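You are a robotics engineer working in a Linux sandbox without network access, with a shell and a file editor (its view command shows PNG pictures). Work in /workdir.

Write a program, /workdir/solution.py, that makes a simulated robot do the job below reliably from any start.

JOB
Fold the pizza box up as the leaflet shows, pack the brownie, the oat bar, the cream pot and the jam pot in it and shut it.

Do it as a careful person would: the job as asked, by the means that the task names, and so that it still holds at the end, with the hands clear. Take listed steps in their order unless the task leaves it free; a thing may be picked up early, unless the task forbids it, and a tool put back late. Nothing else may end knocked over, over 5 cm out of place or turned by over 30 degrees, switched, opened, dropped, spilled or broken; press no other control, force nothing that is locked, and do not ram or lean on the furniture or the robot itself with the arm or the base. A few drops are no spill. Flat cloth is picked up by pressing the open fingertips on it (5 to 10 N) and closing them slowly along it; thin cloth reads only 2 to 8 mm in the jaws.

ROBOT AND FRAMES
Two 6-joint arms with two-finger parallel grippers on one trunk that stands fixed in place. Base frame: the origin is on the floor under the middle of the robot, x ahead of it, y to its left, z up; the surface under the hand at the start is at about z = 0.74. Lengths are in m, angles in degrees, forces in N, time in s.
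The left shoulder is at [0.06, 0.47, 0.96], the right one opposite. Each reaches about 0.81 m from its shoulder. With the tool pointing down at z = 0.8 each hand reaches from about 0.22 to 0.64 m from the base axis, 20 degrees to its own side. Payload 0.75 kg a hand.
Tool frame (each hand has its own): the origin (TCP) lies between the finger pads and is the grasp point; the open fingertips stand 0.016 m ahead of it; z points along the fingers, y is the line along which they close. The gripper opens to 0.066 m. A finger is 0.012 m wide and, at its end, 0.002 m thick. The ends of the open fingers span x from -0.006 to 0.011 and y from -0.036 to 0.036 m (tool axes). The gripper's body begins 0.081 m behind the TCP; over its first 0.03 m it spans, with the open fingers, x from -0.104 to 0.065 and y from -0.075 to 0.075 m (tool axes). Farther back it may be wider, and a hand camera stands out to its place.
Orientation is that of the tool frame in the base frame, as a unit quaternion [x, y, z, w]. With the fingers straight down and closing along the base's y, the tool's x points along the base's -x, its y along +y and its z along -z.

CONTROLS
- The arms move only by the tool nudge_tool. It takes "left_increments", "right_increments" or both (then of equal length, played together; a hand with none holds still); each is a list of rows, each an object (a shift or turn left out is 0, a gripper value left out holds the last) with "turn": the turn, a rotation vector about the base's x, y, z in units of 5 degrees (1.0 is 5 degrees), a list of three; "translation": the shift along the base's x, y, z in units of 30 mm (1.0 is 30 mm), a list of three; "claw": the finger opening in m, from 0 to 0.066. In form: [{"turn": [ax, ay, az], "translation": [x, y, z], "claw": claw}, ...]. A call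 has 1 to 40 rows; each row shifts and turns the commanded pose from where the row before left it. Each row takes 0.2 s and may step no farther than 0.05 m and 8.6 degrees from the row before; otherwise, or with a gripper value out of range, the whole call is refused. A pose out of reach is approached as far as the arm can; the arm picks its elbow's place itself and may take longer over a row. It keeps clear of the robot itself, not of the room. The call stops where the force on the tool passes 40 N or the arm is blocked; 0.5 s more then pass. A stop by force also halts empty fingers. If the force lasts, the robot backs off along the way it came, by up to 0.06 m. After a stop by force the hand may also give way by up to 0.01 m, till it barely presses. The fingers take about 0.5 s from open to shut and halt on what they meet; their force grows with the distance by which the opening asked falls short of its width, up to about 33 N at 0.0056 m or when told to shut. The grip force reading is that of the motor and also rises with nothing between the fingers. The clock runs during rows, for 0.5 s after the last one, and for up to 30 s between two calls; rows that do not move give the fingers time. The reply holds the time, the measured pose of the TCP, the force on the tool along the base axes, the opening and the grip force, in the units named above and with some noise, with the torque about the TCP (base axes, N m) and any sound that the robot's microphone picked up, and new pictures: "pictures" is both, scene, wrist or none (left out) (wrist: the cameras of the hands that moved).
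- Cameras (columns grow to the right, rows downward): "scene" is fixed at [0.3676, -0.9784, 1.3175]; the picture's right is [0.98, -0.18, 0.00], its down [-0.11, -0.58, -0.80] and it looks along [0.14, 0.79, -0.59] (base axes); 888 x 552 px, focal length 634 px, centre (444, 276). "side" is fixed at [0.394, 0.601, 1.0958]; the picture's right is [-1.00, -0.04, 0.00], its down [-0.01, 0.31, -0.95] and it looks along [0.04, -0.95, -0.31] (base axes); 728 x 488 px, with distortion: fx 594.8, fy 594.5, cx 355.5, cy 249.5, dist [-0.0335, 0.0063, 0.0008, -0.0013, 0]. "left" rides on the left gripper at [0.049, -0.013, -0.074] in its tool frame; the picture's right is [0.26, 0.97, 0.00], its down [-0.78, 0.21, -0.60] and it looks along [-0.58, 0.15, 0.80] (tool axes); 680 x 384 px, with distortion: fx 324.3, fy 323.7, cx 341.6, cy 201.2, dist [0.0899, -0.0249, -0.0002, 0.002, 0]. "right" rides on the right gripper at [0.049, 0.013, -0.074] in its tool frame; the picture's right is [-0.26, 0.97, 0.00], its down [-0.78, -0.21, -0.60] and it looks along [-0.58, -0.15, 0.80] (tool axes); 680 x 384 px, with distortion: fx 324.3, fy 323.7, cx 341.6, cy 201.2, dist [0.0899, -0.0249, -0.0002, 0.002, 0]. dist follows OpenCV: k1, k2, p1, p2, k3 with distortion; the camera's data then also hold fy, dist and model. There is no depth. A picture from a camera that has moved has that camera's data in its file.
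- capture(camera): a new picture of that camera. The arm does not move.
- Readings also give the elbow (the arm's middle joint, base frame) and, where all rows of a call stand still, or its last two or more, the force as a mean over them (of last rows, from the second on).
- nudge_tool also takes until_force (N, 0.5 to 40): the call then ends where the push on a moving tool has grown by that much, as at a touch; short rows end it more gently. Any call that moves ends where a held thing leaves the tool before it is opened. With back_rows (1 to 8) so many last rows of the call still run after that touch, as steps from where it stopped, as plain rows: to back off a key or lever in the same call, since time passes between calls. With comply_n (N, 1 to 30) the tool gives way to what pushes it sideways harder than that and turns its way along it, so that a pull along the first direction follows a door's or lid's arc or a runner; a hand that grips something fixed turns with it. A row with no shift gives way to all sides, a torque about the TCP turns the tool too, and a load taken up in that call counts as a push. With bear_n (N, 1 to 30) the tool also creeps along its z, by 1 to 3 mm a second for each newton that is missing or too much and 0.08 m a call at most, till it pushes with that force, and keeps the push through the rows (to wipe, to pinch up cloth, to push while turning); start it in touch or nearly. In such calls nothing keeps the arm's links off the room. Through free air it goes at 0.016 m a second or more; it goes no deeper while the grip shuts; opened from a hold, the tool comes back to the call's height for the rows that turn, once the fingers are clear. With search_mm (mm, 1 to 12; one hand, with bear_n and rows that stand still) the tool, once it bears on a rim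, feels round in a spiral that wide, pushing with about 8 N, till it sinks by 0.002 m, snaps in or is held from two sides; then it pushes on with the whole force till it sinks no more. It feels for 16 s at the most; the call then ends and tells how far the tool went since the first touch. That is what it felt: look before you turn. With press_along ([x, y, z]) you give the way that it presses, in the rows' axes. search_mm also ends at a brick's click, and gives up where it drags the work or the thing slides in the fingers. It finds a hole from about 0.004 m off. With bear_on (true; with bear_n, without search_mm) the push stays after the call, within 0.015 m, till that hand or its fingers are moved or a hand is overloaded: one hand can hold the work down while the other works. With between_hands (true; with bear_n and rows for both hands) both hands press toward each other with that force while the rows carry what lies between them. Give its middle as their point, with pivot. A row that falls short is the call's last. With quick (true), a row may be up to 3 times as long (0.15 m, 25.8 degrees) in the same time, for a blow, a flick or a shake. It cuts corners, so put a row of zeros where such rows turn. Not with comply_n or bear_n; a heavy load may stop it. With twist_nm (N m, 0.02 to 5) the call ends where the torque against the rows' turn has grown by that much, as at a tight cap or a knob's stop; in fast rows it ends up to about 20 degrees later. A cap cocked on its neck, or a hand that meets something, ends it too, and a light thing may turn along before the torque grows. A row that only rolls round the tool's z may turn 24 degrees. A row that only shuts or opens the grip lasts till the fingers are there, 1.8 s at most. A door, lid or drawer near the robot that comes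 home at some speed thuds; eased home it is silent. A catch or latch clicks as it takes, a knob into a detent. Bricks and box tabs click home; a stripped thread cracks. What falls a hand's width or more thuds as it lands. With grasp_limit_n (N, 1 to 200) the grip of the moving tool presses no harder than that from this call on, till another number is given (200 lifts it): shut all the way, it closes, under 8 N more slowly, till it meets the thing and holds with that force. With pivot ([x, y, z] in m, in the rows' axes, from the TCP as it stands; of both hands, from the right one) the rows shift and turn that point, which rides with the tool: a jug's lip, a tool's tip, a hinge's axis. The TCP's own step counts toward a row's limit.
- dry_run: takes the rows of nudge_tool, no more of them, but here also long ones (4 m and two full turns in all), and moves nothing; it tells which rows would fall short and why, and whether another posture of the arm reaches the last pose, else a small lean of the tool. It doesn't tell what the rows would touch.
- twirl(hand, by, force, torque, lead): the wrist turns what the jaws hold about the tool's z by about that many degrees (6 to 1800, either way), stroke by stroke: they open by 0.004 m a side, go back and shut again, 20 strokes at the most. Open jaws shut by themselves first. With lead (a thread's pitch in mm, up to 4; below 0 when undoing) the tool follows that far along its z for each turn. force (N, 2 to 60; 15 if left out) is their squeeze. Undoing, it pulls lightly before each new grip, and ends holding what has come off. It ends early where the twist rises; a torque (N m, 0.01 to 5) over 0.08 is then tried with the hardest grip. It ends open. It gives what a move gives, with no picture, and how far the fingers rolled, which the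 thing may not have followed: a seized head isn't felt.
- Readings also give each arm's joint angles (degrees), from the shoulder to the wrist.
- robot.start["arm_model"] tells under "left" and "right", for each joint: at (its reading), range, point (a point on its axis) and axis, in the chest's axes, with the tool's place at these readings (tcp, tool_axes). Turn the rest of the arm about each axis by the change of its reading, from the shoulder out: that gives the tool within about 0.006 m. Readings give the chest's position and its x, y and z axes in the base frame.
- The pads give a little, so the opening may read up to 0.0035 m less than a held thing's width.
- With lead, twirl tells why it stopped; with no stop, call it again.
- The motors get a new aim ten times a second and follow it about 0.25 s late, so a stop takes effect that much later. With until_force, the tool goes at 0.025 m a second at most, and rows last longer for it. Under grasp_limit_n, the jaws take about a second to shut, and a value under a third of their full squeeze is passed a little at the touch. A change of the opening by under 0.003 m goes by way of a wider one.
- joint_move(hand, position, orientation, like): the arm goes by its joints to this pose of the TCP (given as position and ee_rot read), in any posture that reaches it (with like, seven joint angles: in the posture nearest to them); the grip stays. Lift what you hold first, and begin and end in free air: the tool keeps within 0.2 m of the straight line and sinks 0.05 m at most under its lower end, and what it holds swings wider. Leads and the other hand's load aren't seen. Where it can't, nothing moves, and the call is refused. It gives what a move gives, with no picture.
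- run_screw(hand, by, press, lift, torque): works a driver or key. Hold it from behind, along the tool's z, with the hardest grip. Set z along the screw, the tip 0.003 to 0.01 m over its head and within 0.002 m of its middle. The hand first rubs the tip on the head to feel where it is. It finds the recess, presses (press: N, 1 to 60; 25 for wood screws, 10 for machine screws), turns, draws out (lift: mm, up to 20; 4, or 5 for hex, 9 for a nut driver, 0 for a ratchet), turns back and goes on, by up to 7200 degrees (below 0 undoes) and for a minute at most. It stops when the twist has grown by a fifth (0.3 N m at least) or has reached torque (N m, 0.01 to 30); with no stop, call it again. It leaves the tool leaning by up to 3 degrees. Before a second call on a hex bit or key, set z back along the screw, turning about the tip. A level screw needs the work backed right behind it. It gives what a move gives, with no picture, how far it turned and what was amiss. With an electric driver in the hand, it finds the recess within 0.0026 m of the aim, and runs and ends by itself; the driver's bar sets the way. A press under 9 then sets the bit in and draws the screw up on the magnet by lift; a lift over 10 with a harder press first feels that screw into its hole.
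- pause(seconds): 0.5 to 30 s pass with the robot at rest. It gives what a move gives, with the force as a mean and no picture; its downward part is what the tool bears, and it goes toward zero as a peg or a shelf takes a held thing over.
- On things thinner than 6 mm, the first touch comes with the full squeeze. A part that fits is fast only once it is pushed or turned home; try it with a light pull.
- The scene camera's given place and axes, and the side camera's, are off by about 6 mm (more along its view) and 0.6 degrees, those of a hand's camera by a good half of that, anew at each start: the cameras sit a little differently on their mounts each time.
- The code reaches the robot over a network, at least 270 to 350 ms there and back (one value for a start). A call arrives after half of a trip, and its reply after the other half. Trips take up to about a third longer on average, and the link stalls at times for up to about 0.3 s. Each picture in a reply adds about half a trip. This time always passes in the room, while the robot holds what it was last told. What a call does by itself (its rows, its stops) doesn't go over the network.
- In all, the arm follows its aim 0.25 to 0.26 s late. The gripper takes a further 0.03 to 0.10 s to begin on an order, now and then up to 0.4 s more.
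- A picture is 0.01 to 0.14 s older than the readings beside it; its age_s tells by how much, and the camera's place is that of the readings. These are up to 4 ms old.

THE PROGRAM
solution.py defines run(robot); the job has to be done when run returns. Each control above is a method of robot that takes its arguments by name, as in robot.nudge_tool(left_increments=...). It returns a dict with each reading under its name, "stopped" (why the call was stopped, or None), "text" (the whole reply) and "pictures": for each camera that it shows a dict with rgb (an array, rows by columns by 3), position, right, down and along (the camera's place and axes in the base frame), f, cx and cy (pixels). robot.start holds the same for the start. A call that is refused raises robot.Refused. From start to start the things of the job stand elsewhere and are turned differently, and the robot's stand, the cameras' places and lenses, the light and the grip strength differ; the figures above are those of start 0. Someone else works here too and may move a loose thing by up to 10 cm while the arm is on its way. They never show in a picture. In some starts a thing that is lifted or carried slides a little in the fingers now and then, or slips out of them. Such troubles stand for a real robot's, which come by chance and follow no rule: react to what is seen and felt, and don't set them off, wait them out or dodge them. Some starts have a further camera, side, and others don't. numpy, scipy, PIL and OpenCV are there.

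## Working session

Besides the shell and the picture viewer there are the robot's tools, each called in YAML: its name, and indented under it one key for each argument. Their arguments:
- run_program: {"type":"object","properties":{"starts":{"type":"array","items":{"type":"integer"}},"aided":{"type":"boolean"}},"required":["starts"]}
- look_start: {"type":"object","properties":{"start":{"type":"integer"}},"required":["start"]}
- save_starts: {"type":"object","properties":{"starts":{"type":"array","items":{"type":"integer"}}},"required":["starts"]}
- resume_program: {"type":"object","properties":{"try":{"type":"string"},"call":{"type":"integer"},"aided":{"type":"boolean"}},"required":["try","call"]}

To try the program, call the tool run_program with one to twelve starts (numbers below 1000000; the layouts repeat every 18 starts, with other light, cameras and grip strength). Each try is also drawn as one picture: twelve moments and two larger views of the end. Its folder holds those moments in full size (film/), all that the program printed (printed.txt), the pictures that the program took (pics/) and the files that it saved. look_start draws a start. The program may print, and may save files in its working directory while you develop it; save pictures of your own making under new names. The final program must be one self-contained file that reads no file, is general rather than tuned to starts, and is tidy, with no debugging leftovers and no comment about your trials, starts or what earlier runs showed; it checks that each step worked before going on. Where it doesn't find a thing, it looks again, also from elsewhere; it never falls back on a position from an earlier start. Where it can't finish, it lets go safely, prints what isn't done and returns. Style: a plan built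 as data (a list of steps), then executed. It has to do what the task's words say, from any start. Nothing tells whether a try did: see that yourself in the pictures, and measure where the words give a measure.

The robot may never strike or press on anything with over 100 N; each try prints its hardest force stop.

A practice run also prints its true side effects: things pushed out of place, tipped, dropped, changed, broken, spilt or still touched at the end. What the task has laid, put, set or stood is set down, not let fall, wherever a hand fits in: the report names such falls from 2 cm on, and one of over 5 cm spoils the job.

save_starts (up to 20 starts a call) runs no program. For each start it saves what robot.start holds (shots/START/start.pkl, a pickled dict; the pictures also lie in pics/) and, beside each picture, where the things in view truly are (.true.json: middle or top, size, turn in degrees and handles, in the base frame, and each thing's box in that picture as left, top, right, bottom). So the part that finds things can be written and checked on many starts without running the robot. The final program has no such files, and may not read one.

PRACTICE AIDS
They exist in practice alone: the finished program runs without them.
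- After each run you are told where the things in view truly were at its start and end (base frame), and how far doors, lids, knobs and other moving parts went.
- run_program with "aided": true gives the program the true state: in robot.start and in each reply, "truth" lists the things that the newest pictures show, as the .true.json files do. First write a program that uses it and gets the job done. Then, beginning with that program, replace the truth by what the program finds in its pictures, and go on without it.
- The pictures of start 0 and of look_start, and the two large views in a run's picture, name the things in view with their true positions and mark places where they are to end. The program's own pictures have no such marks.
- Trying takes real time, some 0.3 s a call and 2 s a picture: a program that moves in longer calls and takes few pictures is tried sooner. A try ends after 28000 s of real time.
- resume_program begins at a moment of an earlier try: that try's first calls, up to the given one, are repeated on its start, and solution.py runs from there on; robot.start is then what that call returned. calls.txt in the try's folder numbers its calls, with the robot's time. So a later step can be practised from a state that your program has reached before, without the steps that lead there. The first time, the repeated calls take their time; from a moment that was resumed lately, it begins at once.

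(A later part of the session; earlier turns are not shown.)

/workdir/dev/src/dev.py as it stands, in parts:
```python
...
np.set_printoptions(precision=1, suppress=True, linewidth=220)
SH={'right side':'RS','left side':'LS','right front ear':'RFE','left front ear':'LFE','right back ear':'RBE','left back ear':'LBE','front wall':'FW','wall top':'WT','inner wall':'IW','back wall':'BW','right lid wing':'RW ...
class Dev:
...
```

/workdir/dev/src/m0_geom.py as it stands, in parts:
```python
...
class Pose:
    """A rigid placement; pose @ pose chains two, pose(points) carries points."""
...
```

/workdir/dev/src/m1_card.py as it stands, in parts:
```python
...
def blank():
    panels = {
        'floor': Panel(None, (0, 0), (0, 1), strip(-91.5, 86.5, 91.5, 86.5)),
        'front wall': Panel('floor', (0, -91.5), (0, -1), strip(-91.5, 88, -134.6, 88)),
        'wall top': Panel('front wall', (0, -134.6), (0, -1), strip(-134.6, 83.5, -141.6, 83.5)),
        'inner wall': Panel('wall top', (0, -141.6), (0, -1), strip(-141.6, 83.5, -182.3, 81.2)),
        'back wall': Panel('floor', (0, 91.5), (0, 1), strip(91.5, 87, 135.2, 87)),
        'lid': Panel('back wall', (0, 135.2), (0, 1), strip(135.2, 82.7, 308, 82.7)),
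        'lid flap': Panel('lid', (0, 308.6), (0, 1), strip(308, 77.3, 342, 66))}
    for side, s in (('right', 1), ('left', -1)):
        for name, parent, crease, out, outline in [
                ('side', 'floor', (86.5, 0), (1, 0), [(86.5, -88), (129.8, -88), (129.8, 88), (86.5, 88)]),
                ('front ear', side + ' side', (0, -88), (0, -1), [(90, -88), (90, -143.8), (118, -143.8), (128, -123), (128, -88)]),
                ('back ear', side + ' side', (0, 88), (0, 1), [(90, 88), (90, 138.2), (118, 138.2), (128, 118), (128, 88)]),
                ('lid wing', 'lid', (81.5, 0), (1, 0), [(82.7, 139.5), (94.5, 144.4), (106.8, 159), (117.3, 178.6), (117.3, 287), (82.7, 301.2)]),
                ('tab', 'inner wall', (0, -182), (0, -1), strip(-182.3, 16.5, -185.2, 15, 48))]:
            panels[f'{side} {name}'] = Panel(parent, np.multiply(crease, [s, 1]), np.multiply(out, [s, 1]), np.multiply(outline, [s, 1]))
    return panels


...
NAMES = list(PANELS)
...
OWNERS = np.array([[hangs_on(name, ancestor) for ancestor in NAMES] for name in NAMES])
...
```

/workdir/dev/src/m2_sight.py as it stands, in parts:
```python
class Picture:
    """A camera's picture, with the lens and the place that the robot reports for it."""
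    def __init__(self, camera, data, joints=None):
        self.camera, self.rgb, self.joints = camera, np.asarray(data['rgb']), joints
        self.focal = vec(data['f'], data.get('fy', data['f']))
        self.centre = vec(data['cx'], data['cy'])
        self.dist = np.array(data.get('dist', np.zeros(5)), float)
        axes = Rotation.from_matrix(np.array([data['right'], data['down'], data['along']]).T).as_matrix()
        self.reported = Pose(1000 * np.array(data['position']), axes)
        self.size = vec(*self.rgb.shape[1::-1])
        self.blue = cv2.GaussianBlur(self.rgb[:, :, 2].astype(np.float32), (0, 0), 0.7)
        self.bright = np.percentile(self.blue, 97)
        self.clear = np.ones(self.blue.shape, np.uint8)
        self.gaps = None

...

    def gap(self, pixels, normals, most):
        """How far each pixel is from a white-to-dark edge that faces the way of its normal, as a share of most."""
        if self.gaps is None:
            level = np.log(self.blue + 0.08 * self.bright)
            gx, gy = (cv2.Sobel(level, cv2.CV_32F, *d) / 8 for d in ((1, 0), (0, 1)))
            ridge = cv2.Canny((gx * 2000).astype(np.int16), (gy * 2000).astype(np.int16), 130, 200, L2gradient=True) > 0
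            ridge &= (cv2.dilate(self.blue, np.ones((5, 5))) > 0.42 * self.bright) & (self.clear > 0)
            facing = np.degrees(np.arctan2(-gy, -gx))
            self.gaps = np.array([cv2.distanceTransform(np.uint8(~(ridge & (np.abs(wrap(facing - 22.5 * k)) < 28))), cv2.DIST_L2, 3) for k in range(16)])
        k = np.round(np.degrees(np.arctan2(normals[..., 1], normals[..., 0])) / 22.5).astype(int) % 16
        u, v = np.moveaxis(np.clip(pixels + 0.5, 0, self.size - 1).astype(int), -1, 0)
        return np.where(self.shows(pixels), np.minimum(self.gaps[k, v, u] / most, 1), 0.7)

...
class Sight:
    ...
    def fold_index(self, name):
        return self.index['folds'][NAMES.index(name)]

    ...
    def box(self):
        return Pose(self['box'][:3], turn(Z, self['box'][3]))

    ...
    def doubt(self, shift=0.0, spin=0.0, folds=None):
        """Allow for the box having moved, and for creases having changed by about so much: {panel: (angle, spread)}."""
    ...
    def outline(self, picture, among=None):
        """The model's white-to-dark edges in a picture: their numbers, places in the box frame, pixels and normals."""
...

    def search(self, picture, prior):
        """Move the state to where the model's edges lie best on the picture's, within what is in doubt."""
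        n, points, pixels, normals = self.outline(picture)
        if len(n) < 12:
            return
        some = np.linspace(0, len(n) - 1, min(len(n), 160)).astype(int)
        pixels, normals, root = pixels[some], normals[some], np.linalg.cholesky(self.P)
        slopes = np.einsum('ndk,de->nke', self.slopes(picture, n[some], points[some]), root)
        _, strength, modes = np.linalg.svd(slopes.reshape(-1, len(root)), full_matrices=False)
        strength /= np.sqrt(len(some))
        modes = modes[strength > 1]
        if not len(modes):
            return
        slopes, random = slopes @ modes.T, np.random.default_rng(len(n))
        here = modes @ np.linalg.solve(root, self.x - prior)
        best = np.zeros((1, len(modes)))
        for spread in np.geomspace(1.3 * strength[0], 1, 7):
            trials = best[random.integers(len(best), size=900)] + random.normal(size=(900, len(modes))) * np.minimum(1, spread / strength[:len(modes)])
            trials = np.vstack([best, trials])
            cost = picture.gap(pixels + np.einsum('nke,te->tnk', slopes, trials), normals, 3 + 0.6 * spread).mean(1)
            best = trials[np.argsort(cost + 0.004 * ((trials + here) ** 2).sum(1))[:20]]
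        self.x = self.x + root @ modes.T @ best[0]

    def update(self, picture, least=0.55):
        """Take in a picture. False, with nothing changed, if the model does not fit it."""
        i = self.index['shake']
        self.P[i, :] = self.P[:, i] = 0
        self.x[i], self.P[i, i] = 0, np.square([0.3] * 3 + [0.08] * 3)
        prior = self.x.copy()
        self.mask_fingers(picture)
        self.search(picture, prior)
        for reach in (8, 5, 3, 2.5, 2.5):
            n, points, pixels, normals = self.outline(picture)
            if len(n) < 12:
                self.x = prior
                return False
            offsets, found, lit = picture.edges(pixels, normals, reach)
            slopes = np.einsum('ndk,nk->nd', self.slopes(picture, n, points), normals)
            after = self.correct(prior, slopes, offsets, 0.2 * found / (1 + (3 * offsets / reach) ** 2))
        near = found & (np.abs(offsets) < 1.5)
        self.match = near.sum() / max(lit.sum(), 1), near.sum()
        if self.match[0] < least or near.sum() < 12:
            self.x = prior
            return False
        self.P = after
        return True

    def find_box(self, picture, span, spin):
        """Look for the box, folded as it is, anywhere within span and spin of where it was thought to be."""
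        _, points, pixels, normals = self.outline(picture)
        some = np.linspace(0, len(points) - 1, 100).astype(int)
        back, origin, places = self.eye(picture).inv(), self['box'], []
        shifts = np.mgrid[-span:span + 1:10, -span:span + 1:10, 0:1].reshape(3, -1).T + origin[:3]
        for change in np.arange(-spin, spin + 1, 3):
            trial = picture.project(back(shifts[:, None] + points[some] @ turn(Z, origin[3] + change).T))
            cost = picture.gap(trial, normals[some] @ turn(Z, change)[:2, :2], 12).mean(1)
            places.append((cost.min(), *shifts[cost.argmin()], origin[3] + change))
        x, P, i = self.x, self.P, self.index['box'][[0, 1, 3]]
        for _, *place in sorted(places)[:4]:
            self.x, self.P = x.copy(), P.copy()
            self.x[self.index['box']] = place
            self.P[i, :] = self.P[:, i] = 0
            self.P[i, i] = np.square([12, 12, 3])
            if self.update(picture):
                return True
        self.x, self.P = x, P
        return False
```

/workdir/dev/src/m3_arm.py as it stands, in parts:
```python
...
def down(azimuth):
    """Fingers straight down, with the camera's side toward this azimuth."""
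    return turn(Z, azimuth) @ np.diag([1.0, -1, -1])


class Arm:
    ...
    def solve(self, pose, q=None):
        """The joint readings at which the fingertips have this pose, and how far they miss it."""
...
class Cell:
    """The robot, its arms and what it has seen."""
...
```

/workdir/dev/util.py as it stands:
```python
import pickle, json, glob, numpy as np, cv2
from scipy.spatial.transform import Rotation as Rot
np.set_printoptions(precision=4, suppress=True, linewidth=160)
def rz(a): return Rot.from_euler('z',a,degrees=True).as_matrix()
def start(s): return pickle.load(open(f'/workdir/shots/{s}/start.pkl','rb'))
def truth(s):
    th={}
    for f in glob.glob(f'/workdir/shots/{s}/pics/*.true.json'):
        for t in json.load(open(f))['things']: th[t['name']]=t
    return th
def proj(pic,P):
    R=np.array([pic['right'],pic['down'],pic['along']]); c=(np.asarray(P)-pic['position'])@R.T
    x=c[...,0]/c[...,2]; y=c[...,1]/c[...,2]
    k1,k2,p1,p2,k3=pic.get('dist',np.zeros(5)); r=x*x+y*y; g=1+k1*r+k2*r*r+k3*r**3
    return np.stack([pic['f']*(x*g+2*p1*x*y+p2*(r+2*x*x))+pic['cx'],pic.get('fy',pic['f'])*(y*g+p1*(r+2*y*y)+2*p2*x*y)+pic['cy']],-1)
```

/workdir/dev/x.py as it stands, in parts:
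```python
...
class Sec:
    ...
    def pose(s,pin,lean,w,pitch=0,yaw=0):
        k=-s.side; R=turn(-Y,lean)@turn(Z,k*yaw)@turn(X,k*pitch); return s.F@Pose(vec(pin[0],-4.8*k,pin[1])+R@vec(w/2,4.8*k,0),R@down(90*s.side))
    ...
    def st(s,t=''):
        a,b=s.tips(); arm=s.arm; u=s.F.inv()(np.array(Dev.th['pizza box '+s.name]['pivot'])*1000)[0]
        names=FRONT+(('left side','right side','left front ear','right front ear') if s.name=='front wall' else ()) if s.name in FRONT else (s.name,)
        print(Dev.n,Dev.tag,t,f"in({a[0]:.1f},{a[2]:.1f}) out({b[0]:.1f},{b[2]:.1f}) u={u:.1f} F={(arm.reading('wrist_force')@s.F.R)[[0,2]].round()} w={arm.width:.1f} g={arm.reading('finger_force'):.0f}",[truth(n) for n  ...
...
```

View /workdir/dev/a.png

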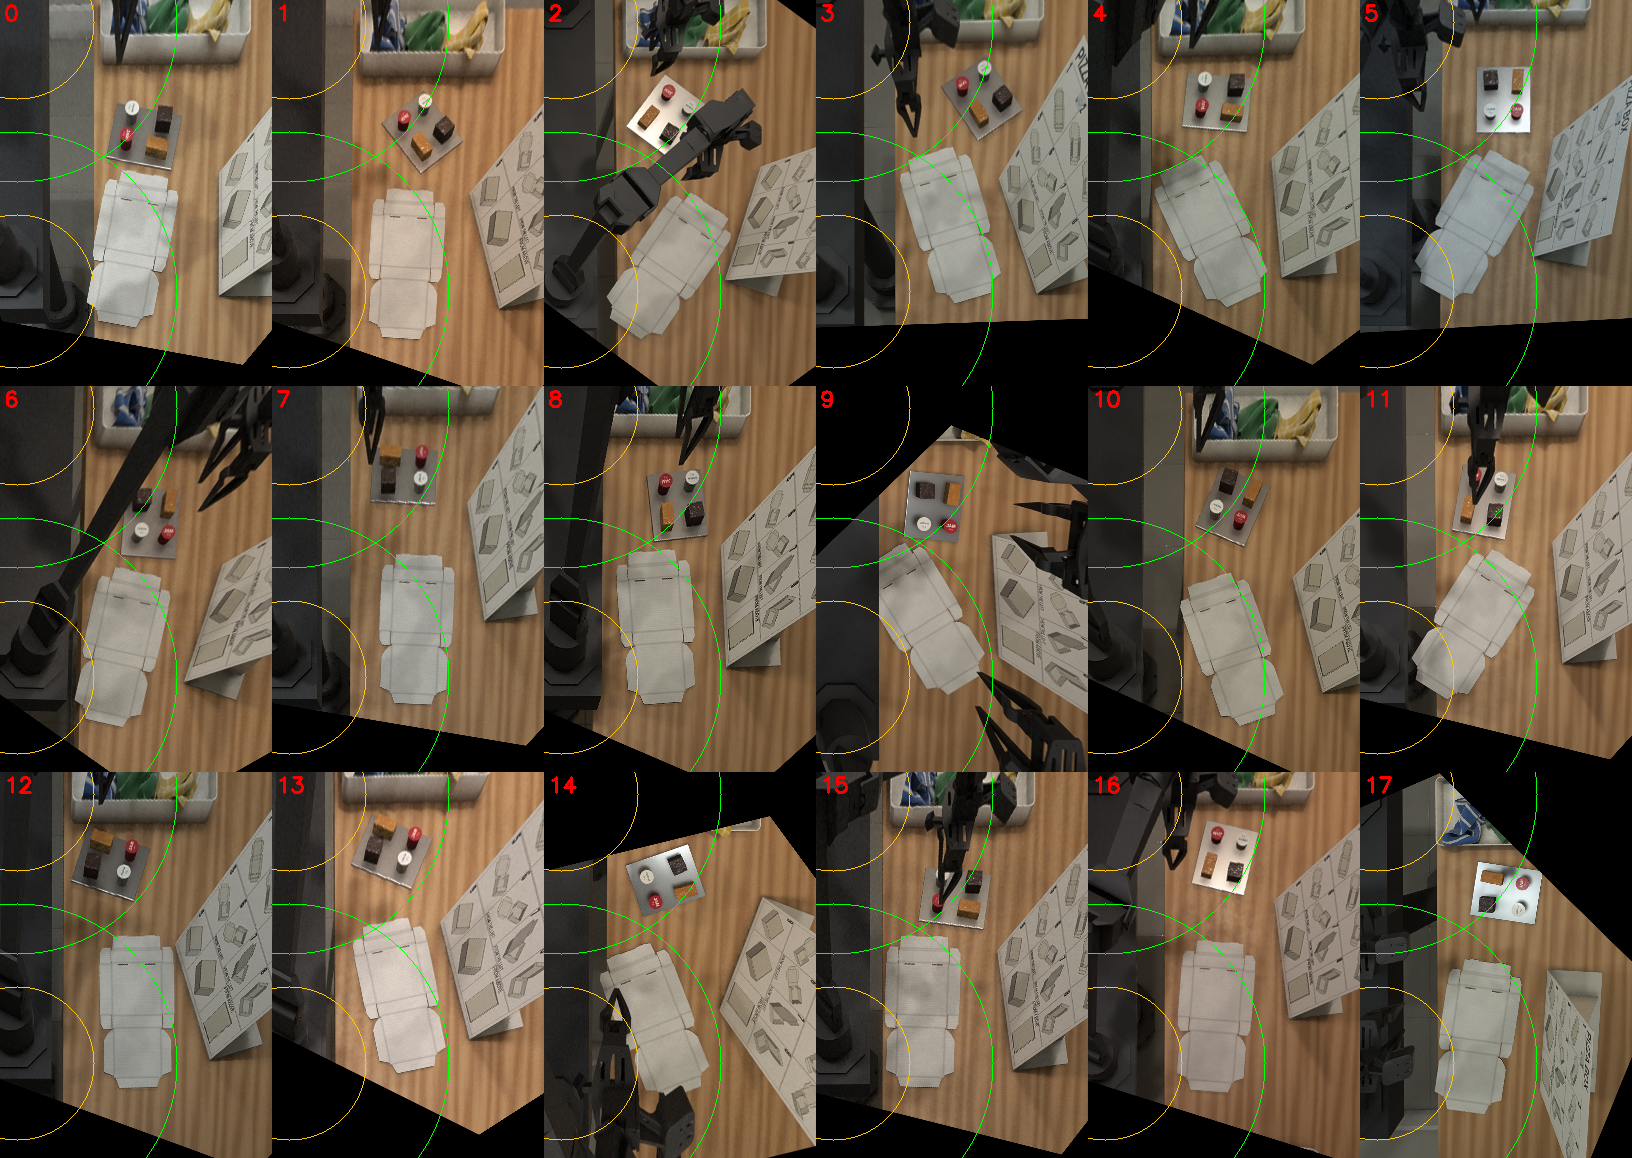

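```bash
cd /workdir/dev; cat > reach.py <<'E'
import sys,pickle
exec(''.join(open(f'src/{f}').read() for f in('m0_geom.py','m1_card.py','m2_sight.py','m3_arm.py','m4_fold.py')))
exec(open('x.py').read())
np.set_printoptions(precision=0,suppress=True,linewidth=200)
class R: start=pickle.load(open('/workdir/shots/0/start.pkl','rb'))
job=Cell(R); S=job.sight; arm=job.right
print(arm.chain.range.T); print(arm.chain.points,arm.chain.tool.p)
for x,y,yaw in eval(sys.argv[1]):
    S.x[S.index['box']]=x,y,740,yaw; out=[]
    for n,ins in(('right side',17),('left side',17),('wall top',12),('front wall',10),('right lid wing',22),('left lid wing',22),('lid flap',22)):
        c=Sec(job,n,leans=(0,20)); q=None; Q=[]; M=0
        for l in range(-3,43,5):
            q,m=arm.solve(c.pose((-ins,3),l,55),q); Q.append(q); M=max(M,m)
        Q=np.array(Q); out.append(f"{n[0]}{n.split()[-1][0]}: e{Q[:,2].min():.0f}-{Q[:,2].max():.0f} w{np.abs(Q[:,4]).min():.0f} r{np.abs(Q[:,3]).max():.0f}"+(f' MISS{M:.0f}' if M>1 else ''))
    for sx,sy in((-1,-1),(1,1)):
        q,m=arm.solve(S.box@Pose([70*sx,100*sy,75],down(90))); out.append(f'ear e{q[2]:.0f}'+(f' MISS{m:.0f}' if m>1 else ''))
    print((x,y,yaw),' | '.join(out))
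E
python reach.py "[(440,-230,180),(440,-290,180),(440,-350,180),(440,-290,165),(440,-230,165),(440,-290,195),(440,-350,195),(400,-230,180),(400,-230,165),(470,-290,180),(440,-130,180),(440,-130,195),(440,-130,165)]"
```

```text
[[-175. -104.    2. -175. -105. -175.]
 [ 175.   70.  178.  175.  126.  175.]]
[[  60. -470.  912.]
 [  60. -470.  960.]
 [ 158. -394. 1240.]
 [ 315. -273. 1219.]
 [ 394. -212. 1208.]
 [ 393. -213. 1104.]] [ 389. -214.  993.]
(440, -230, 180) rs: e80-117 w34 r19 | ls: e63-107 w22 r89 | wt: e58-94 w37 r66 | fw: e71-100 w37 r68 | rw: e96-136 w23 r1 | lw: e87-128 w1 r54 | lf: e110-113 w39 r51 | ear e51 | ear e121
(440, -290, 180) rs: e89-126 w29 r15 | ls: e72-115 w17 r108 | wt: e75-102 w38 r68 | fw: e84-106 w38 r67 | rw: e95-135 w24 r5 | lw: e86-127 w5 r158 | lf: e106-113 w39 r57 | ear e67 | ear e126
(440, -350, 180) rs: e94-132 w25 r11 | ls: e79-121 w11 r130 | wt: e88-108 w38 r67 | fw: e95-110 w38 r65 | rw: e92-131 w26 r10 | lw: e83-123 w10 r135 | lf: e100-112 w38 r62 | ear e77 | ear e128
(440, -290, 165) rs: e90-121 w32 r24 | ls: e77-112 w25 r88 | wt: e65-102 w30 r76 | fw: e77-109 w30 r79 | rw: e111-147 w17 r4 | lw: e103-140 w4 r165 | lf: e122-127 w31 r50 | ear e62 | ear e129
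(440, -230, 165) rs: e83-112 w37 r27 | ls: e69-104 w31 r75 | wt: e45-95 w29 r72 | fw: e63-103 w29 r78 | rw: e112-147 w18 r11 | lw: e105-140 w9 r146 | lf: e120-130 w29 r43 | ear e46 | ear e123
(440, -290, 195) rs: e88-128 w27 r6 | ls: e70-116 w7 r141 | wt: e87-102 w42 r60 | fw: e92-103 w43 r58 | rw: e78-120 w32 r12 | lw: e67-112 w14 r110 | lf: e85-101 w42 r61 | ear e73 | ear e120
(440, -350, 195) rs: e94-134 w24 r2 | ls: e78-121 w4 r170 | wt: e98-108 w41 r58 | fw: e102-108 w41 r55 | rw: e76-116 w34 r16 | lw: e64-109 w19 r94 | lf: e78-101 w40 r65 | ear e84 | ear e122
(400, -230, 180) rs: e91-124 w30 r21 | ls: e77-114 w22 r95 | wt: e70-103 w33 r74 | fw: e81-109 w33 r75 | rw: e107-144 w19 r1 | lw: e99-137 w3 r20 | lf: e120-122 w34 r53 | ear e65 | ear e129
(400, -230, 165) rs: e93-118 w34 r29 | ls: e82-112 w30 r79 | wt: e60-104 w24 r83 | fw: e74-111 w25 r88 | rw: e122-154 w13 r11 | lw: e115-148 w8 r149 | lf: e129-138 w25 r44 | ear e63 | ear e131
(470, -290, 180) rs: e80-120 w32 r14 | ls: e61-108 w16 r100 | wt: e67-95 w41 r63 | fw: e76-99 w41 r63 | rw: e87-128 w27 r4 | lw: e76-120 w6 r155 | lf: e99-105 w42 r55 | ear e55 | ear e119
(440, -130, 180) rs: e58-99 w44 r25 | ls: e31-88 w32 r65 | wt: e2-4 w96 r41 MISS306 | fw: e28-84 w37 r62 MISS7 | rw: e93-131 w26 r9 | lw: e83-124 w10 r136 | lf: e102-113 w38 r41 | ear e2 MISS53 | ear e108
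(440, -130, 195) rs: e55-104 w40 r17 | ls: e16-92 w20 r72 MISS36 | wt: e24-75 w47 r55 MISS32 | fw: e47-81 w47 r56 | rw: e73-119 w32 r0 | lw: e59-110 w1 r31 | lf: e90-93 w49 r48 | ear e2 MISS38 | ear e105
(440, -130, 165) rs: e63-92 w48 r32 | ls: e46-84 w43 r59 | wt: e2-2 w92 r28 MISS301 | fw: e2-2 w106 r31 MISS323 | rw: e109-139 w23 r20 | lw: e102-133 w18 r113 | lf: e111-132 w27 r32 | ear e2 MISS56 | ear e109
```

```bash
cd /workdir/dev; python - <<'E'
from util import *
ims=[]
for s in range(18):
    th=truth(s); print(s,{k:[round(v*1000) for v in t['centre'][:2]] for k,t in th.items() if not k.startswith('pizza') and 'centre' in t and not k.endswith(('pot','bar','nie'))}, 'side' in start(s)['pictures'])
    p=start(s)['pictures']
    if 'side' in p and len(ims)<4: ims.append(p['side']['rgb'][:,:,::-1])
cv2.imwrite('a.png',np.vstack([np.hstack(ims[:2]),np.hstack(ims[2:])]))
E
python reach.py "[(430,-350,197),(400,-350,200),(400,-380,195),(430,-380,190),(400,-400,200),(430,-270,170),(410,-270,170),(410,-250,172)]"
```

```text
0 {'snack tray': [494, 57]} True
1 {'snack tray': [518, 107], 'blue tea towel': [400, 394], 'green napkin': [535, 416]} True
2 {'snack tray': [450, 153]} True
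3 {} True
4 {'snack tray': [450, 190], 'blue tea towel': [350, 444], 'green napkin': [485, 466]} True
5 {'snack tray': [487, 195], 'blue tea towel': [400, 544], 'green napkin': [535, 566]} True
6 {'snack tray': [495, 60]} True
7 {'snack tray': [460, 240], 'blue tea towel': [400, 544]} True
8 {} True
9 {'snack tray': [412, 126], 'blue tea towel': [300, 444], 'green napkin': [435, 466]} True
10 {'snack tray': [490, 145], 'blue tea towel': [450, 394]} True
11 {'snack tray': [440, 130]} True
12 {'snack tray': [384, 211], 'blue tea towel': [350, 444], 'green napkin': [485, 466], 'laundry tray': [485, 470], 'yellow bar cloth': [619, 452]} True
13 {'snack tray': [419, 282], 'blue tea towel': [350, 544], 'green napkin': [485, 566], 'laundry tray': [485, 570]} True
14 {} True
15 {} True
16 {'snack tray': [483, 265], 'blue tea towel': [400, 545]} True
17 {'snack tray': [515, 138], 'blue tea towel': [400, 394]} True
[[-175. -104.    2. -175. -105. -175.]
 [ 175.   70.  178.  175.  126.  175.]]
[[  60. -470.  912.]
 [  60. -470.  960.]
 [ 158. -394. 1240.]
 [ 315. -273. 1219.]
 [ 394. -212. 1208.]
 [ 393. -213. 1104.]] [ 389. -214.  993.]
(430, -350, 197) rs: e97-136 w23 r1 | ls: e81-124 w2 r28 | wt: e102-110 w40 r58 | fw: e105-110 w40 r55 | rw: e77-116 w34 r17 | lw: e66-109 w20 r93 | lf: e78-102 w39 r66 | ear e87 | ear e123
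(400, -350, 200) rs: e104-142 w20 r1 | ls: e90-130 w2 r18 | wt: e109-117 w36 r60 | fw: e113-117 w36 r56 | rw: e84-120 w32 r19 | lw: e74-113 w22 r95 | lf: e83-108 w35 r71 | ear e96 | ear e129
(400, -380, 195) rs: e107-144 w19 r0 | ls: e92-132 w3 r8 | wt: e111-119 w35 r61 | fw: e115-119 w35 r57 | rw: e86-121 w31 r19 | lw: e77-115 w21 r97 | lf: e86-110 w34 r73 | ear e98 | ear e130
(430, -380, 190) rs: e99-138 w22 r2 | ls: e84-125 w2 r169 | wt: e102-112 w38 r61 | fw: e106-113 w39 r57 | rw: e82-120 w32 r17 | lw: e72-113 w19 r100 | lf: e84-106 w38 r67 | ear e89 | ear e126
(400, -400, 200) rs: e108-144 w19 r5 | ls: e94-133 w6 r161 | wt: e117-121 w34 r56 | fw: e118-121 w34 r51 | rw: e80-114 w35 r23 | lw: e71-108 w26 r84 | lf: e76-106 w33 r74 | ear e103 | ear e128
(430, -270, 170) rs: e90-122 w32 r22 | ls: e76-113 w24 r90 | wt: e66-102 w31 r75 | fw: e78-109 w31 r77 | rw: e109-146 w18 r3 | lw: e101-138 w3 r169 | lf: e121-125 w33 r51 | ear e63 | ear e128
(410, -270, 170) rs: e95-125 w30 r23 | ls: e82-117 w24 r93 | wt: e72-107 w29 r79 | fw: e83-113 w29 r81 | rw: e114-150 w15 r3 | lw: e106-142 w3 r170 | lf: e125-129 w30 r52 | ear e70 | ear e132
(410, -250, 172) rs: e92-123 w31 r23 | ls: e79-114 w25 r90 | wt: e68-104 w30 r77 | fw: e79-111 w30 r80 | rw: e113-148 w16 r4 | lw: e105-141 w3 r167 | lf: e123-128 w31 r51 | ear e65 | ear e130
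```

View /workdir/dev/a.png

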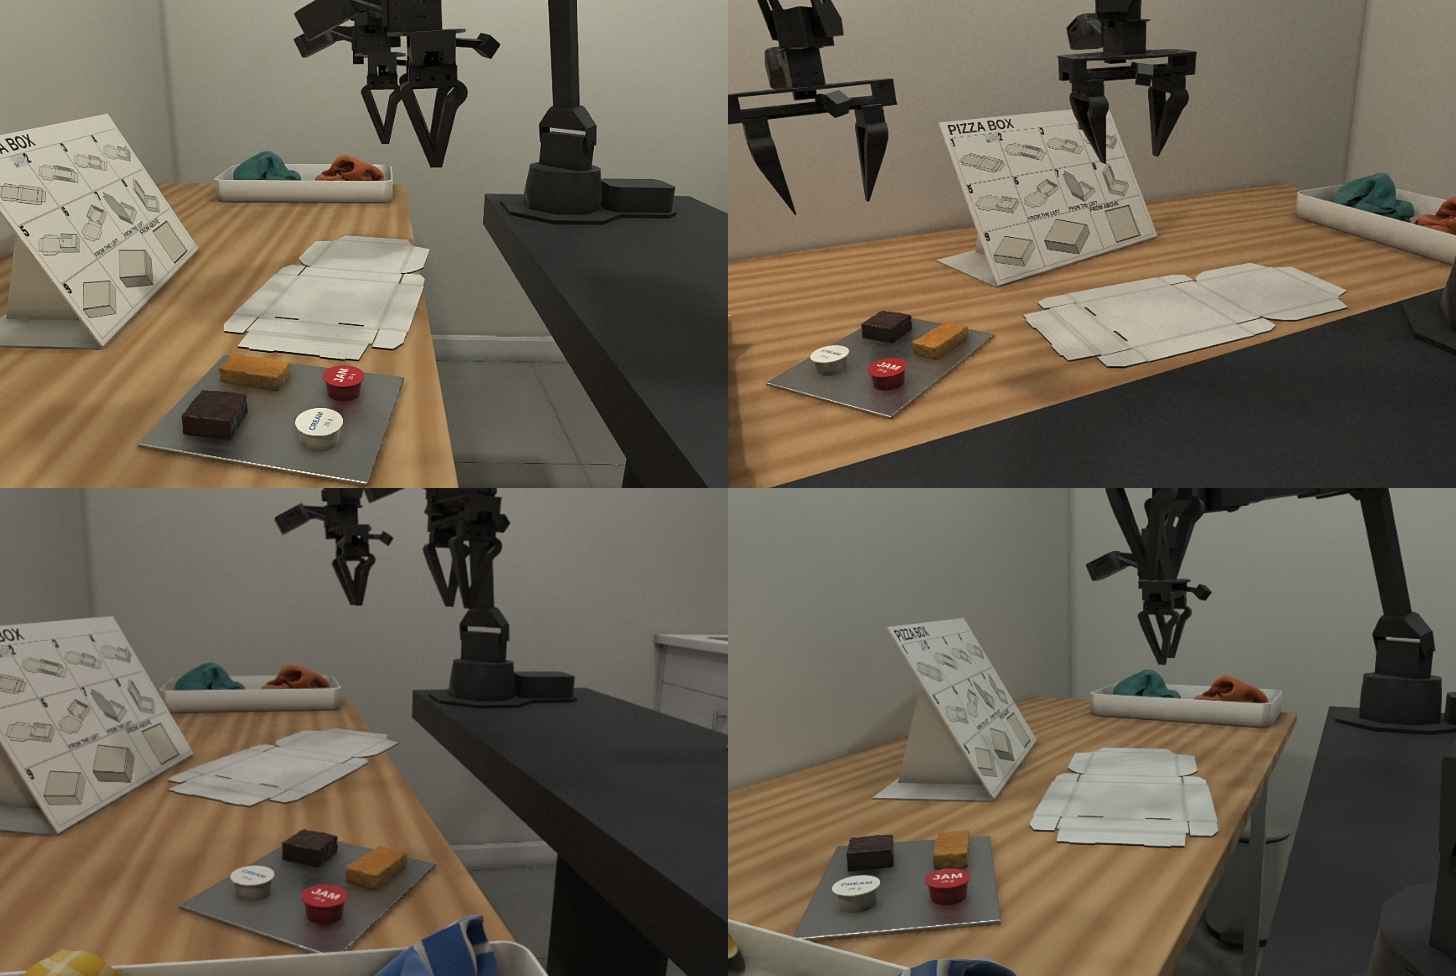

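```bash
cd /workdir/dev; python - <<'E'
s=open('src/m2_sight.py').read()
s=s.replace('''    def search(self, picture, prior):
        """Move the state to where the model's edges lie best on the picture's, within what is in doubt."""
        n, points, pixels, normals = self.outline(picture)''','''    def search(self, picture, prior, among):
        """Move the state to where the model's edges lie best on the picture's, within what is in doubt."""
        n, points, pixels, normals = self.outline(picture, among)''')
s=s.replace("def update(self, picture, least=0.55):","def update(self, picture, among=None, least=0.55):")
s=s.replace("self.search(picture, prior)","self.search(picture, prior, among)")
s=s.replace('''        for reach in (8, 5, 3, 2.5, 2.5):
            n, points, pixels, normals = self.outline(picture)''','''        for reach in (8, 5, 3, 2.5, 2.5):
            n, points, pixels, normals = self.outline(picture, among)''')
s=s.replace("def find_box(self, picture, span, spin):","def find_box(self, picture, span, spin, among=None):")
s=s.replace("        _, points, pixels, normals = self.outline(picture)\n","        _, points, pixels, normals = self.outline(picture, among)\n")
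s=s.replace("            if self.update(picture):\n                return True","            if self.update(picture, among):\n                return True")
s=s.rstrip()+'''

    def scan(self, pictures, name, low, high, among):
        """Try a crease at all angles in a range; keep the one that the pictures bear out best."""
        i, angles, scores = self.fold_index(name), np.arange(low, high + 1, 2.0), []
        for self.x[i] in angles:
            score = 0
            for picture in pictures:
                n, _, pixels, normals = self.outline(picture, among)
                near = picture.joints is not None
                lit = picture.lit(pixels)
                score += (1 if near else 0.5) * (lit * (0.6 - picture.gap(pixels, normals, 7 if near else 3))).sum()
            scores.append(score)
        self.doubt(folds={name: (angles[np.argmax(scores)], 2.5)})
        self.scores = angles, np.array(scores)
        return max(scores)

    def observe(self, pictures, ranges, shift):
        """Take in pictures after the box may have slid by about shift, and creases may have moved within ranges."""
        names = [name for name in NAMES if name in ranges]
        moved = OWNERS[:, [NAMES.index(name) for name in names]]
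        self.doubt(shift, shift / 4, {name: (np.clip(self.angles[name], *ranges[name]), 0.01) for name in names})
        found = [self.update(picture, ~moved.any(1)) for picture in pictures]
        if not any(found):
            return False
        for k, name in enumerate(names):
            self.scan(pictures, name, *ranges[name], moved[:, k] & ~moved[:, k + 1:].any(1))
        return not names or any([self.update(picture) for picture in pictures])
'''
s=s.replace('''    def gap(self, pixels, normals, most):''','''    def lit(self, pixels):
        """Whether there is anything bright near these pixels."""
        u, v = np.moveaxis(np.clip(pixels, 0, self.size - 1).astype(int), -1, 0)
        return self.glow[v, u] > 0.3 * self.bright

    def gap(self, pixels, normals, most):''')
s=s.replace("        self.clear = np.ones(self.blue.shape, np.uint8)\n","        self.glow = cv2.dilate(np.max(self.rgb, 2), np.ones((7, 7)))\n        self.clear = np.ones(self.blue.shape, np.uint8)\n")
open('src/m2_sight.py','w').write(s)
E
cat > off.py <<'E'
import sys,pickle,glob,time
exec(''.join(open(f'src/{f}').read() for f in('m0_geom.py','m1_card.py','m2_sight.py','m3_arm.py')))
np.set_printoptions(precision=1,suppress=True,linewidth=200)
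def load(rn):
    return pickle.load(open(sorted(glob.glob(f'/workdir/runs/{rn}*'))[0]+'/log.pkl','rb'))
def cell(log):
    class R: start={**pickle.load(open('/workdir/shots/0/start.pkl','rb')),**log[-1][1]}
    return Cell(R)
def pic(job,e):
    job.reply={**job.reply,**e[1]}; cam=e[2][1]['camera']
    return Picture(cam,e[1]['pictures'][cam],None if cam=='scene' else getattr(job,cam).q)
E
cat > t6.py <<'E'
exec(open('off.py').read())
SH={'RS':'right side','LS':'left side','RFE':'right front ear','LFE':'left front ear','RBE':'right back ear','LBE':'left back ear','FW':'front wall','WT':'wall top'}
for rn in sys.argv[1:]:
    log=load(rn); job=cell(log); S=job.sight; th={}
    for i,e in enumerate(log[:-1]):
        job.reply={**job.reply,**e[1]}
        if e[1].get('pictures'): th.update({t['name'][10:]:t['now'] for t in e[1].get('truth',[]) if 'now' in t})
        if e[2][0]=='capture' and e[2][1]['camera']=='scene' and log[i-1][2][0]=='capture' and log[i-1][2][1]['camera']=='right' and i>1:
            key=[k for k in SH if e[0].startswith(k)]
            if not key: continue
            name=SH[key[-1]]; S.x,S.P=[a.copy() for a in log[i-1][2][2]]
            ranges={name:(-25,130)}
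            if 'side' in name: ranges.update({name.replace('side',k):(-30,6) for k in('front ear','back ear')})
            for n in ranges: S.x[S.fold_index(n)]=0
            t=time.time(); ok=S.observe([pic(job,log[i-1]),pic(job,e)],ranges,1)
            print(rn,e[3],ok,[(n,round(S.angles[n]),round(th.get(n,99))) for n in ranges],'%.1fs'%(time.time()-t))
E
python t6.py 040 041 026 025 036 2>&1 | tail -40
```

```text
040 60 True [('left side', 33, 32), ('left front ear', 0, 0), ('left back ear', -1, 0)] 1.6s
040 80 True [('left side', 81, 80), ('left front ear', -2, -1), ('left back ear', -3, -1)] 1.5s
040 96 True [('right side', 32, 32), ('right front ear', 0, 0), ('right back ear', -1, 0)] 1.3s
040 113 True [('right side', 73, 74), ('right front ear', 0, 0), ('right back ear', 0, 0)] 1.4s
041 131 True [('right side', 88, 89), ('right front ear', -19, -19), ('right back ear', -20, -19)] 1.6s
041 148 True [('left side', 87, 87), ('left front ear', -11, -10), ('left back ear', -11, -11)] 1.4s
026 201 True [('right front ear', 73, 75)] 1.7s
026 217 True [('left front ear', 80, 80)] 1.7s
026 233 True [('left back ear', 77, 76)] 1.4s
026 248 True [('right back ear', 78, 76)] 1.5s
025 135 True [('left side', 12, 8), ('left front ear', -1, 0), ('left back ear', -3, 1)] 1.6s
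025 148 True [('left side', 25, 25), ('left front ear', 0, 0), ('left back ear', -1, 0)] 1.6s
025 161 True [('left side', 37, 37), ('left front ear', 0, 0), ('left back ear', -1, 0)] 1.6s
025 173 True [('left side', 46, 47), ('left front ear', 0, 0), ('left back ear', -1, 0)] 1.6s
025 186 True [('left side', 90, 80), ('left front ear', 6, -1), ('left back ear', -6, -1)] 1.6s
036 323 True [('front wall', 23, 22)] 1.6s
036 341 True [('front wall', 47, 56)] 1.4s
```

```bash
cd /workdir/runs; for r in 035 036 037 038 039; do echo == $r; grep -v -E "^(MARK|Trace|  File|    )" ${r}_start0/printed.txt | cut -c1-200 | tail -18; done
```

```text
== 035
279 WT bite 22 press -0.5 in(-20.6,3.5) out(45.3,3.0) u=-3.2 F=[ 9. 30.] w=65.9 g=0 [-0.2, 21.9, 0.5]
280 WT bite 22 squeeze 61.0 in(-21.5,3.7) out(39.2,3.3) u=-4.4 F=[14. 19.] w=60.7 g=10 [-0.1, 22.5, 0.5]
281 WT bite 22 roll 8 want 35 59.3 in(-22.3,3.5) out(36.3,11.5) u=-4.4 F=[13. 19.] w=59.2 g=9 [-0.1, 31.2, 4.2]
282 WT bite 22 roll 22 want 55 55.1 in(-22.4,4.1) out(28.5,24.6) u=-5.3 F=[14. 19.] w=54.8 g=7 [-0.1, 46.2, 10.6]
283 WT bite 22 roll 47 want 92 44.0 in(-22.5,4.9) out(-2.7,26.0) u=-5.5 F=[ 4. 22.] w=28.9 g=0 [-0.1, 103.5, 11.1]
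  see 1 1 [ 437.6 -297.   740.3  171.6] {'FW': 1.2, 'WT': 57.4, 'IW': 0.8} | FW=1 IW=1 LBE=76 LFE=79 LS=74 RBE=76 RFE=75 RS=82 WT=58 box=[ 437. -298.] 171.0 tilt=0
[(array([39.9, 46.4, 71. , -5.3, 66.9, 50.2]), np.float64(0.00025694097228928456)), (array([ 11.9,  42.9, 111.8,  96.5,  62.7, -62.4]), np.float64(0.0005050339983229178))]
294 curl clamp in(48.1,27.9) out(50.0,27.7) u=0.8 F=[-6.  7.] w=1.9 g=33 [-0.1, 74.1, 9.0]
295 curl 109 in(36.0,30.9) out(37.8,31.5) u=0.2 F=[ 6. -4.] w=1.9 g=33 [4.9, 95.5, 7.6]
296 curl 134 in(25.4,42.6) out(26.7,43.9) u=-0.8 F=[1. 2.] w=1.9 g=33 [7.4, 113.3, 8.3]
297 curl 158 in(15.0,48.8) out(15.7,50.5) u=-2.9 F=[1. 6.] w=1.9 g=33 [13.1, 127.3, 9.4]
299 curl back in(47.3,29.1) out(49.2,29.1) u=4.3 F=[-6.  2.] w=1.9 g=33 [0.2, 85.4, 2.9]
  see 1 1 [ 436.4 -292.5  740.3  171.7] {'FW': 0.1, 'WT': 72.2, 'IW': 0.9} | IW=1 LBE=76 LFE=80 LS=74 RBE=76 RFE=75 RS=82 WT=72 box=[ 436. -293.] 171.0 tilt=0
== 036
311 FW bite 0 A in(-2.6,5.5) out(62.8,0.7) u=-0.0 F=[ 3. 20.] w=65.5 g=0 [0.2, 72.3, 1.2]
312 FW bite 0 B in(-3.5,3.9) out(61.6,3.3) u=-1.1 F=[11. 16.] w=65.1 g=0 [0.2, 72.2, 1.2]
313 FW bite 0 press -3.7 in(-3.5,4.5) out(61.9,0.9) u=-1.1 F=[-8. 23.] w=65.5 g=0 [0.2, 72.2, 1.2]
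314 FW bite 0 squeeze 48.6 in(-4.2,3.9) out(49.3,0.9) u=-3.3 F=[13. 16.] w=53.6 g=7 [0.3, 72.1, 1.2]
315 FW bite 0 roll 8 want 14 53.3 in(-3.2,3.2) out(41.2,8.9) u=-2.3 F=[11. 18.] w=44.8 g=10 [12.9, 87.8, 1.4]
316 FW bite 0 roll 22 want 31 52.1 in(-3.6,4.0) out(37.3,20.0) u=-3.4 F=[11. 17.] w=44.0 g=8 [27.5, 87.9, 1.4]
317 FW bite 0 roll 45 want 58 48.9 in(-4.0,5.7) out(24.7,34.0) u=-6.5 F=[ 6. 25.] w=40.3 g=6 [48.4, 91.2, 1.4]
  see 1 1 [ 432.4 -307.   740.3  171.6] {'FW': 22.1, 'WT': 73.5, 'IW': 2.0} | FW=22 IW=2 LBE=76 LFE=80 LS=74 RBE=76 RFE=75 RS=79 WT=73 box=[ 432. -308.] 171.0 tilt=0
329 FW bite 22 press -0.5 in(-22.2,3.4) out(42.9,2.7) u=-0.5 F=[ 9. 28.] w=65.1 g=0 [22.4, 72.5, 1.5]
330 FW bite 22 squeeze 61.0 in(-23.7,3.6) out(35.9,3.4) u=-2.6 F=[12. 17.] w=59.6 g=10 [24.2, 73.4, 1.5]
331 FW bite 22 roll 8 want 35 58.2 in(-24.4,3.6) out(32.3,11.5) u=-3.6 F=[10. 17.] w=57.3 g=9 [37.2, 73.4, 1.5]
332 FW bite 22 roll 22 want 56 54.0 in(-24.4,3.9) out(24.4,23.3) u=-3.6 F=[ 9. 17.] w=52.5 g=5 [59.0, 73.4, 1.5]
333 FW bite 22 roll 42 want 85 45.5 in(-24.1,4.5) out(5.0,30.3) u=-4.7 F=[ 5. 22.] w=38.9 g=5 [95.2, 58.5, 0.4]
336 FW bite 22 open in(-21.6,5.4) out(27.3,49.5) u=-3.6 F=[-0. -4.] w=65.9 g=0 [55.6, 61.5, 0.3]
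  see 1 1 [ 431.5 -310.5  740.3  171.4] {'FW': 54.9, 'WT': 61.4, 'IW': 1.2} | FW=56 LBE=76 LFE=80 LS=74 RBE=76 RFE=79 RS=77 WT=62 box=[ 431. -310.] 171.0 tilt=0
== 037
349 rollin down in(-37.0,42.9) out(28.9,42.7) u=-2.8 F=[-9. 23.] w=65.9 g=1 [83.8, 94.6, 7.0]
350 rollin close in(-30.9,43.1) out(9.4,43.6) u=3.4 F=[ 9. 11.] w=40.3 g=8 [83.5, 93.7, 8.6]
351 rollin (-30, 28) in(-26.9,43.5) out(5.7,44.2) u=1.3 F=[-6. 26.] w=32.6 g=13 [83.3, 94.8, 7.2]
352 rollin (-24, 24) in(-23.0,44.0) out(4.8,44.4) u=0.5 F=[-12.  30.] w=27.8 g=16 [84.1, 95.3, 6.0]
353 rollin (-18, 21) in(-16.4,44.3) out(6.5,44.8) u=1.9 F=[-11.  32.] w=22.9 g=19 [83.6, 96.1, 5.7]
354 rollin (-12, 20) in(-9.6,45.1) out(6.7,45.5) u=1.9 F=[-9. 32.] w=16.3 g=17 [83.4, 97.0, 4.6]
355 rollin squeeze in(5.6,45.8) out(5.6,45.8) u=2.1 F=[-5. 24.] w=0.0 g=26 [82.7, 98.6, 0.3]
_torque: [0.04, 0.26, 0.01]
right_gripper_width: 0.0
right_finger_force: 25.7
right_joint angles: [33.4, 34.2, 0.0, 91.4, -1.7, 52.1, 41.7]
right_elbow: [0.2419, -0.3501, 1.175]
right joints allow a turn about the tool's z of: [130.0, -210.0]
chest position: [-0.0003, -0.0001, 0.9599]
chest axes: [[1.0, 0.0, 0.0004], [0.0, 1.0, -0.0002], [-0.0004, 0.0002, 1.0]]
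stops so far: 4, the hardest at 44 N
356 rollin open in(-9.4,45.7) out(29.8,47.4) u=-6.0 F=[ 1. 25.] w=39.2 g=0 [82.7, 98.5, 0.7]
  see 0 1 [ 423.1 -353.5  740.3  172. ] {'FW': 55.3, 'WT': 72.7, 'IW': 0.7, 'LS': 79.5, 'RS': 84.1, 'LFE': 80.8, 'RFE': 83.8} | FW=56 IW=1 LBE=75 LFE=81 LS=80 RBE=75 RFE=84 RS=85 WT=73 box=[ 423. -355
== 038
spot [13.8 59.6]
365 rollin sweep 0.3 in(-6.2,51.5) out(59.7,50.6) u=-8.3 F=[6. 0.] w=65.9 g=0 [62.9, 89.2, 2.0, 79.7, 84.0, 88.1, 84.9]
366 rollin sweep 0.7 in(-20.2,49.7) out(45.7,48.8) u=-8.3 F=[6. 3.] w=65.9 g=0 [78.8, 88.8, 2.0, 82.7, 84.9, 109.5, 100.4]
367 rollin sweep 1.0 in(-32.1,45.3) out(33.4,44.9) u=-10.4 F=[8. 5.] w=65.5 g=0 [91.2, 89.6, 2.2, 91.0, 89.8, 125.4, 103.8]
368 rollin down in(-32.1,44.7) out(33.8,44.5) u=-10.4 F=[-1. 25.] w=65.9 g=0 [91.1, 90.1, 3.2, 91.8, 90.1, 125.7, 103.7]
369 rollin down in(-32.1,44.4) out(33.8,44.2) u=-10.4 F=[-6. 35.] w=65.9 g=0 [90.9, 90.5, 3.1, 91.8, 90.1, 125.4, 103.4]
  see 1 1 [ 418.8 -383.6  740.3  172. ] {'FW': 55.6, 'WT': 72.5, 'IW': 1.5, 'LS': 79.6, 'RS': 84.1, 'LFE': 80.8, 'RFE': 83.8} | FW=56 IW=2 LBE=75 LFE=81 LS=80 RBE=75 RFE=84 RS=85 WT=73 box=[ 418. -384
== 039
15 RS bite 0 A in(-16.6,5.5) out(49.1,0.6) u=0.5 F=[-2. 24.] w=65.9 g=0 [0.0]
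16 RS bite 0 B in(-16.2,3.2) out(49.7,2.9) u=0.5 F=[ 1. 21.] w=65.9 g=0 [0.1]
17 RS bite 0 press -2.4 in(-16.3,3.0) out(49.5,0.5) u=0.5 F=[-8. 15.] w=65.9 g=0 [0.1]
18 RS bite 0 squeeze 61.0 in(-14.7,2.8) out(44.5,0.8) u=1.5 F=[ 7. 25.] w=59.2 g=9 [0.7]
19 RS bite 0 roll 8 want 14 59.0 in(-14.8,3.3) out(43.0,11.9) u=1.5 F=[11. 27.] w=58.5 g=10 [15.0]
20 RS bite 0 roll 22 want 34 57.0 in(-13.0,4.2) out(22.3,18.5) u=3.3 F=[ 1. 19.] w=38.1 g=0 [7.9]
21 RS bite 0 roll 42 want 60 52.4 in(-2.3,5.3) out(2.7,9.8) u=13.9 F=[3. 9.] w=6.7 g=0 [7.9]
  see 1 1 [ 459.9 -248.8  740.6  169.9] {'RS': 8.2} | RS=8 box=[ 460. -250.] 170.0 tilt=0
33 LS bite 0 A in(-17.9,4.7) out(47.9,0.4) u=0.1 F=[ 7. 20.] w=65.9 g=0 [0.0]
34 LS bite 0 B in(-18.3,3.3) out(46.8,3.2) u=0.1 F=[13. 17.] w=65.1 g=0 [0.1]
35 LS bite 0 press -2.7 in(-18.3,3.2) out(47.2,0.9) u=0.1 F=[-3. 21.] w=65.5 g=0 [0.1]
36 LS bite 0 squeeze 61.0 in(-20.8,3.3) out(40.3,0.7) u=-1.8 F=[13. 18.] w=61.1 g=10 [0.1]
37 LS bite 0 roll 8 want 15 60.7 in(-21.8,3.4) out(37.5,11.7) u=-2.8 F=[15. 18.] w=59.9 g=10 [15.0]
38 LS bite 0 roll 22 want 35 58.6 in(-20.7,3.6) out(12.2,16.1) u=-2.6 F=[-1. 21.] w=35.2 g=0 [8.7]
39 LS bite 0 roll 42 want 63 53.2 in(-15.6,5.1) out(-10.7,9.1) u=2.6 F=[ 4. 10.] w=6.3 g=0 [8.7]
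  see 1 1 [ 458.1 -252.1  740.6  169.6] {'LS': 8.8} | LS=9 RS=8 box=[ 458. -252.] 169.0 tilt=0
```

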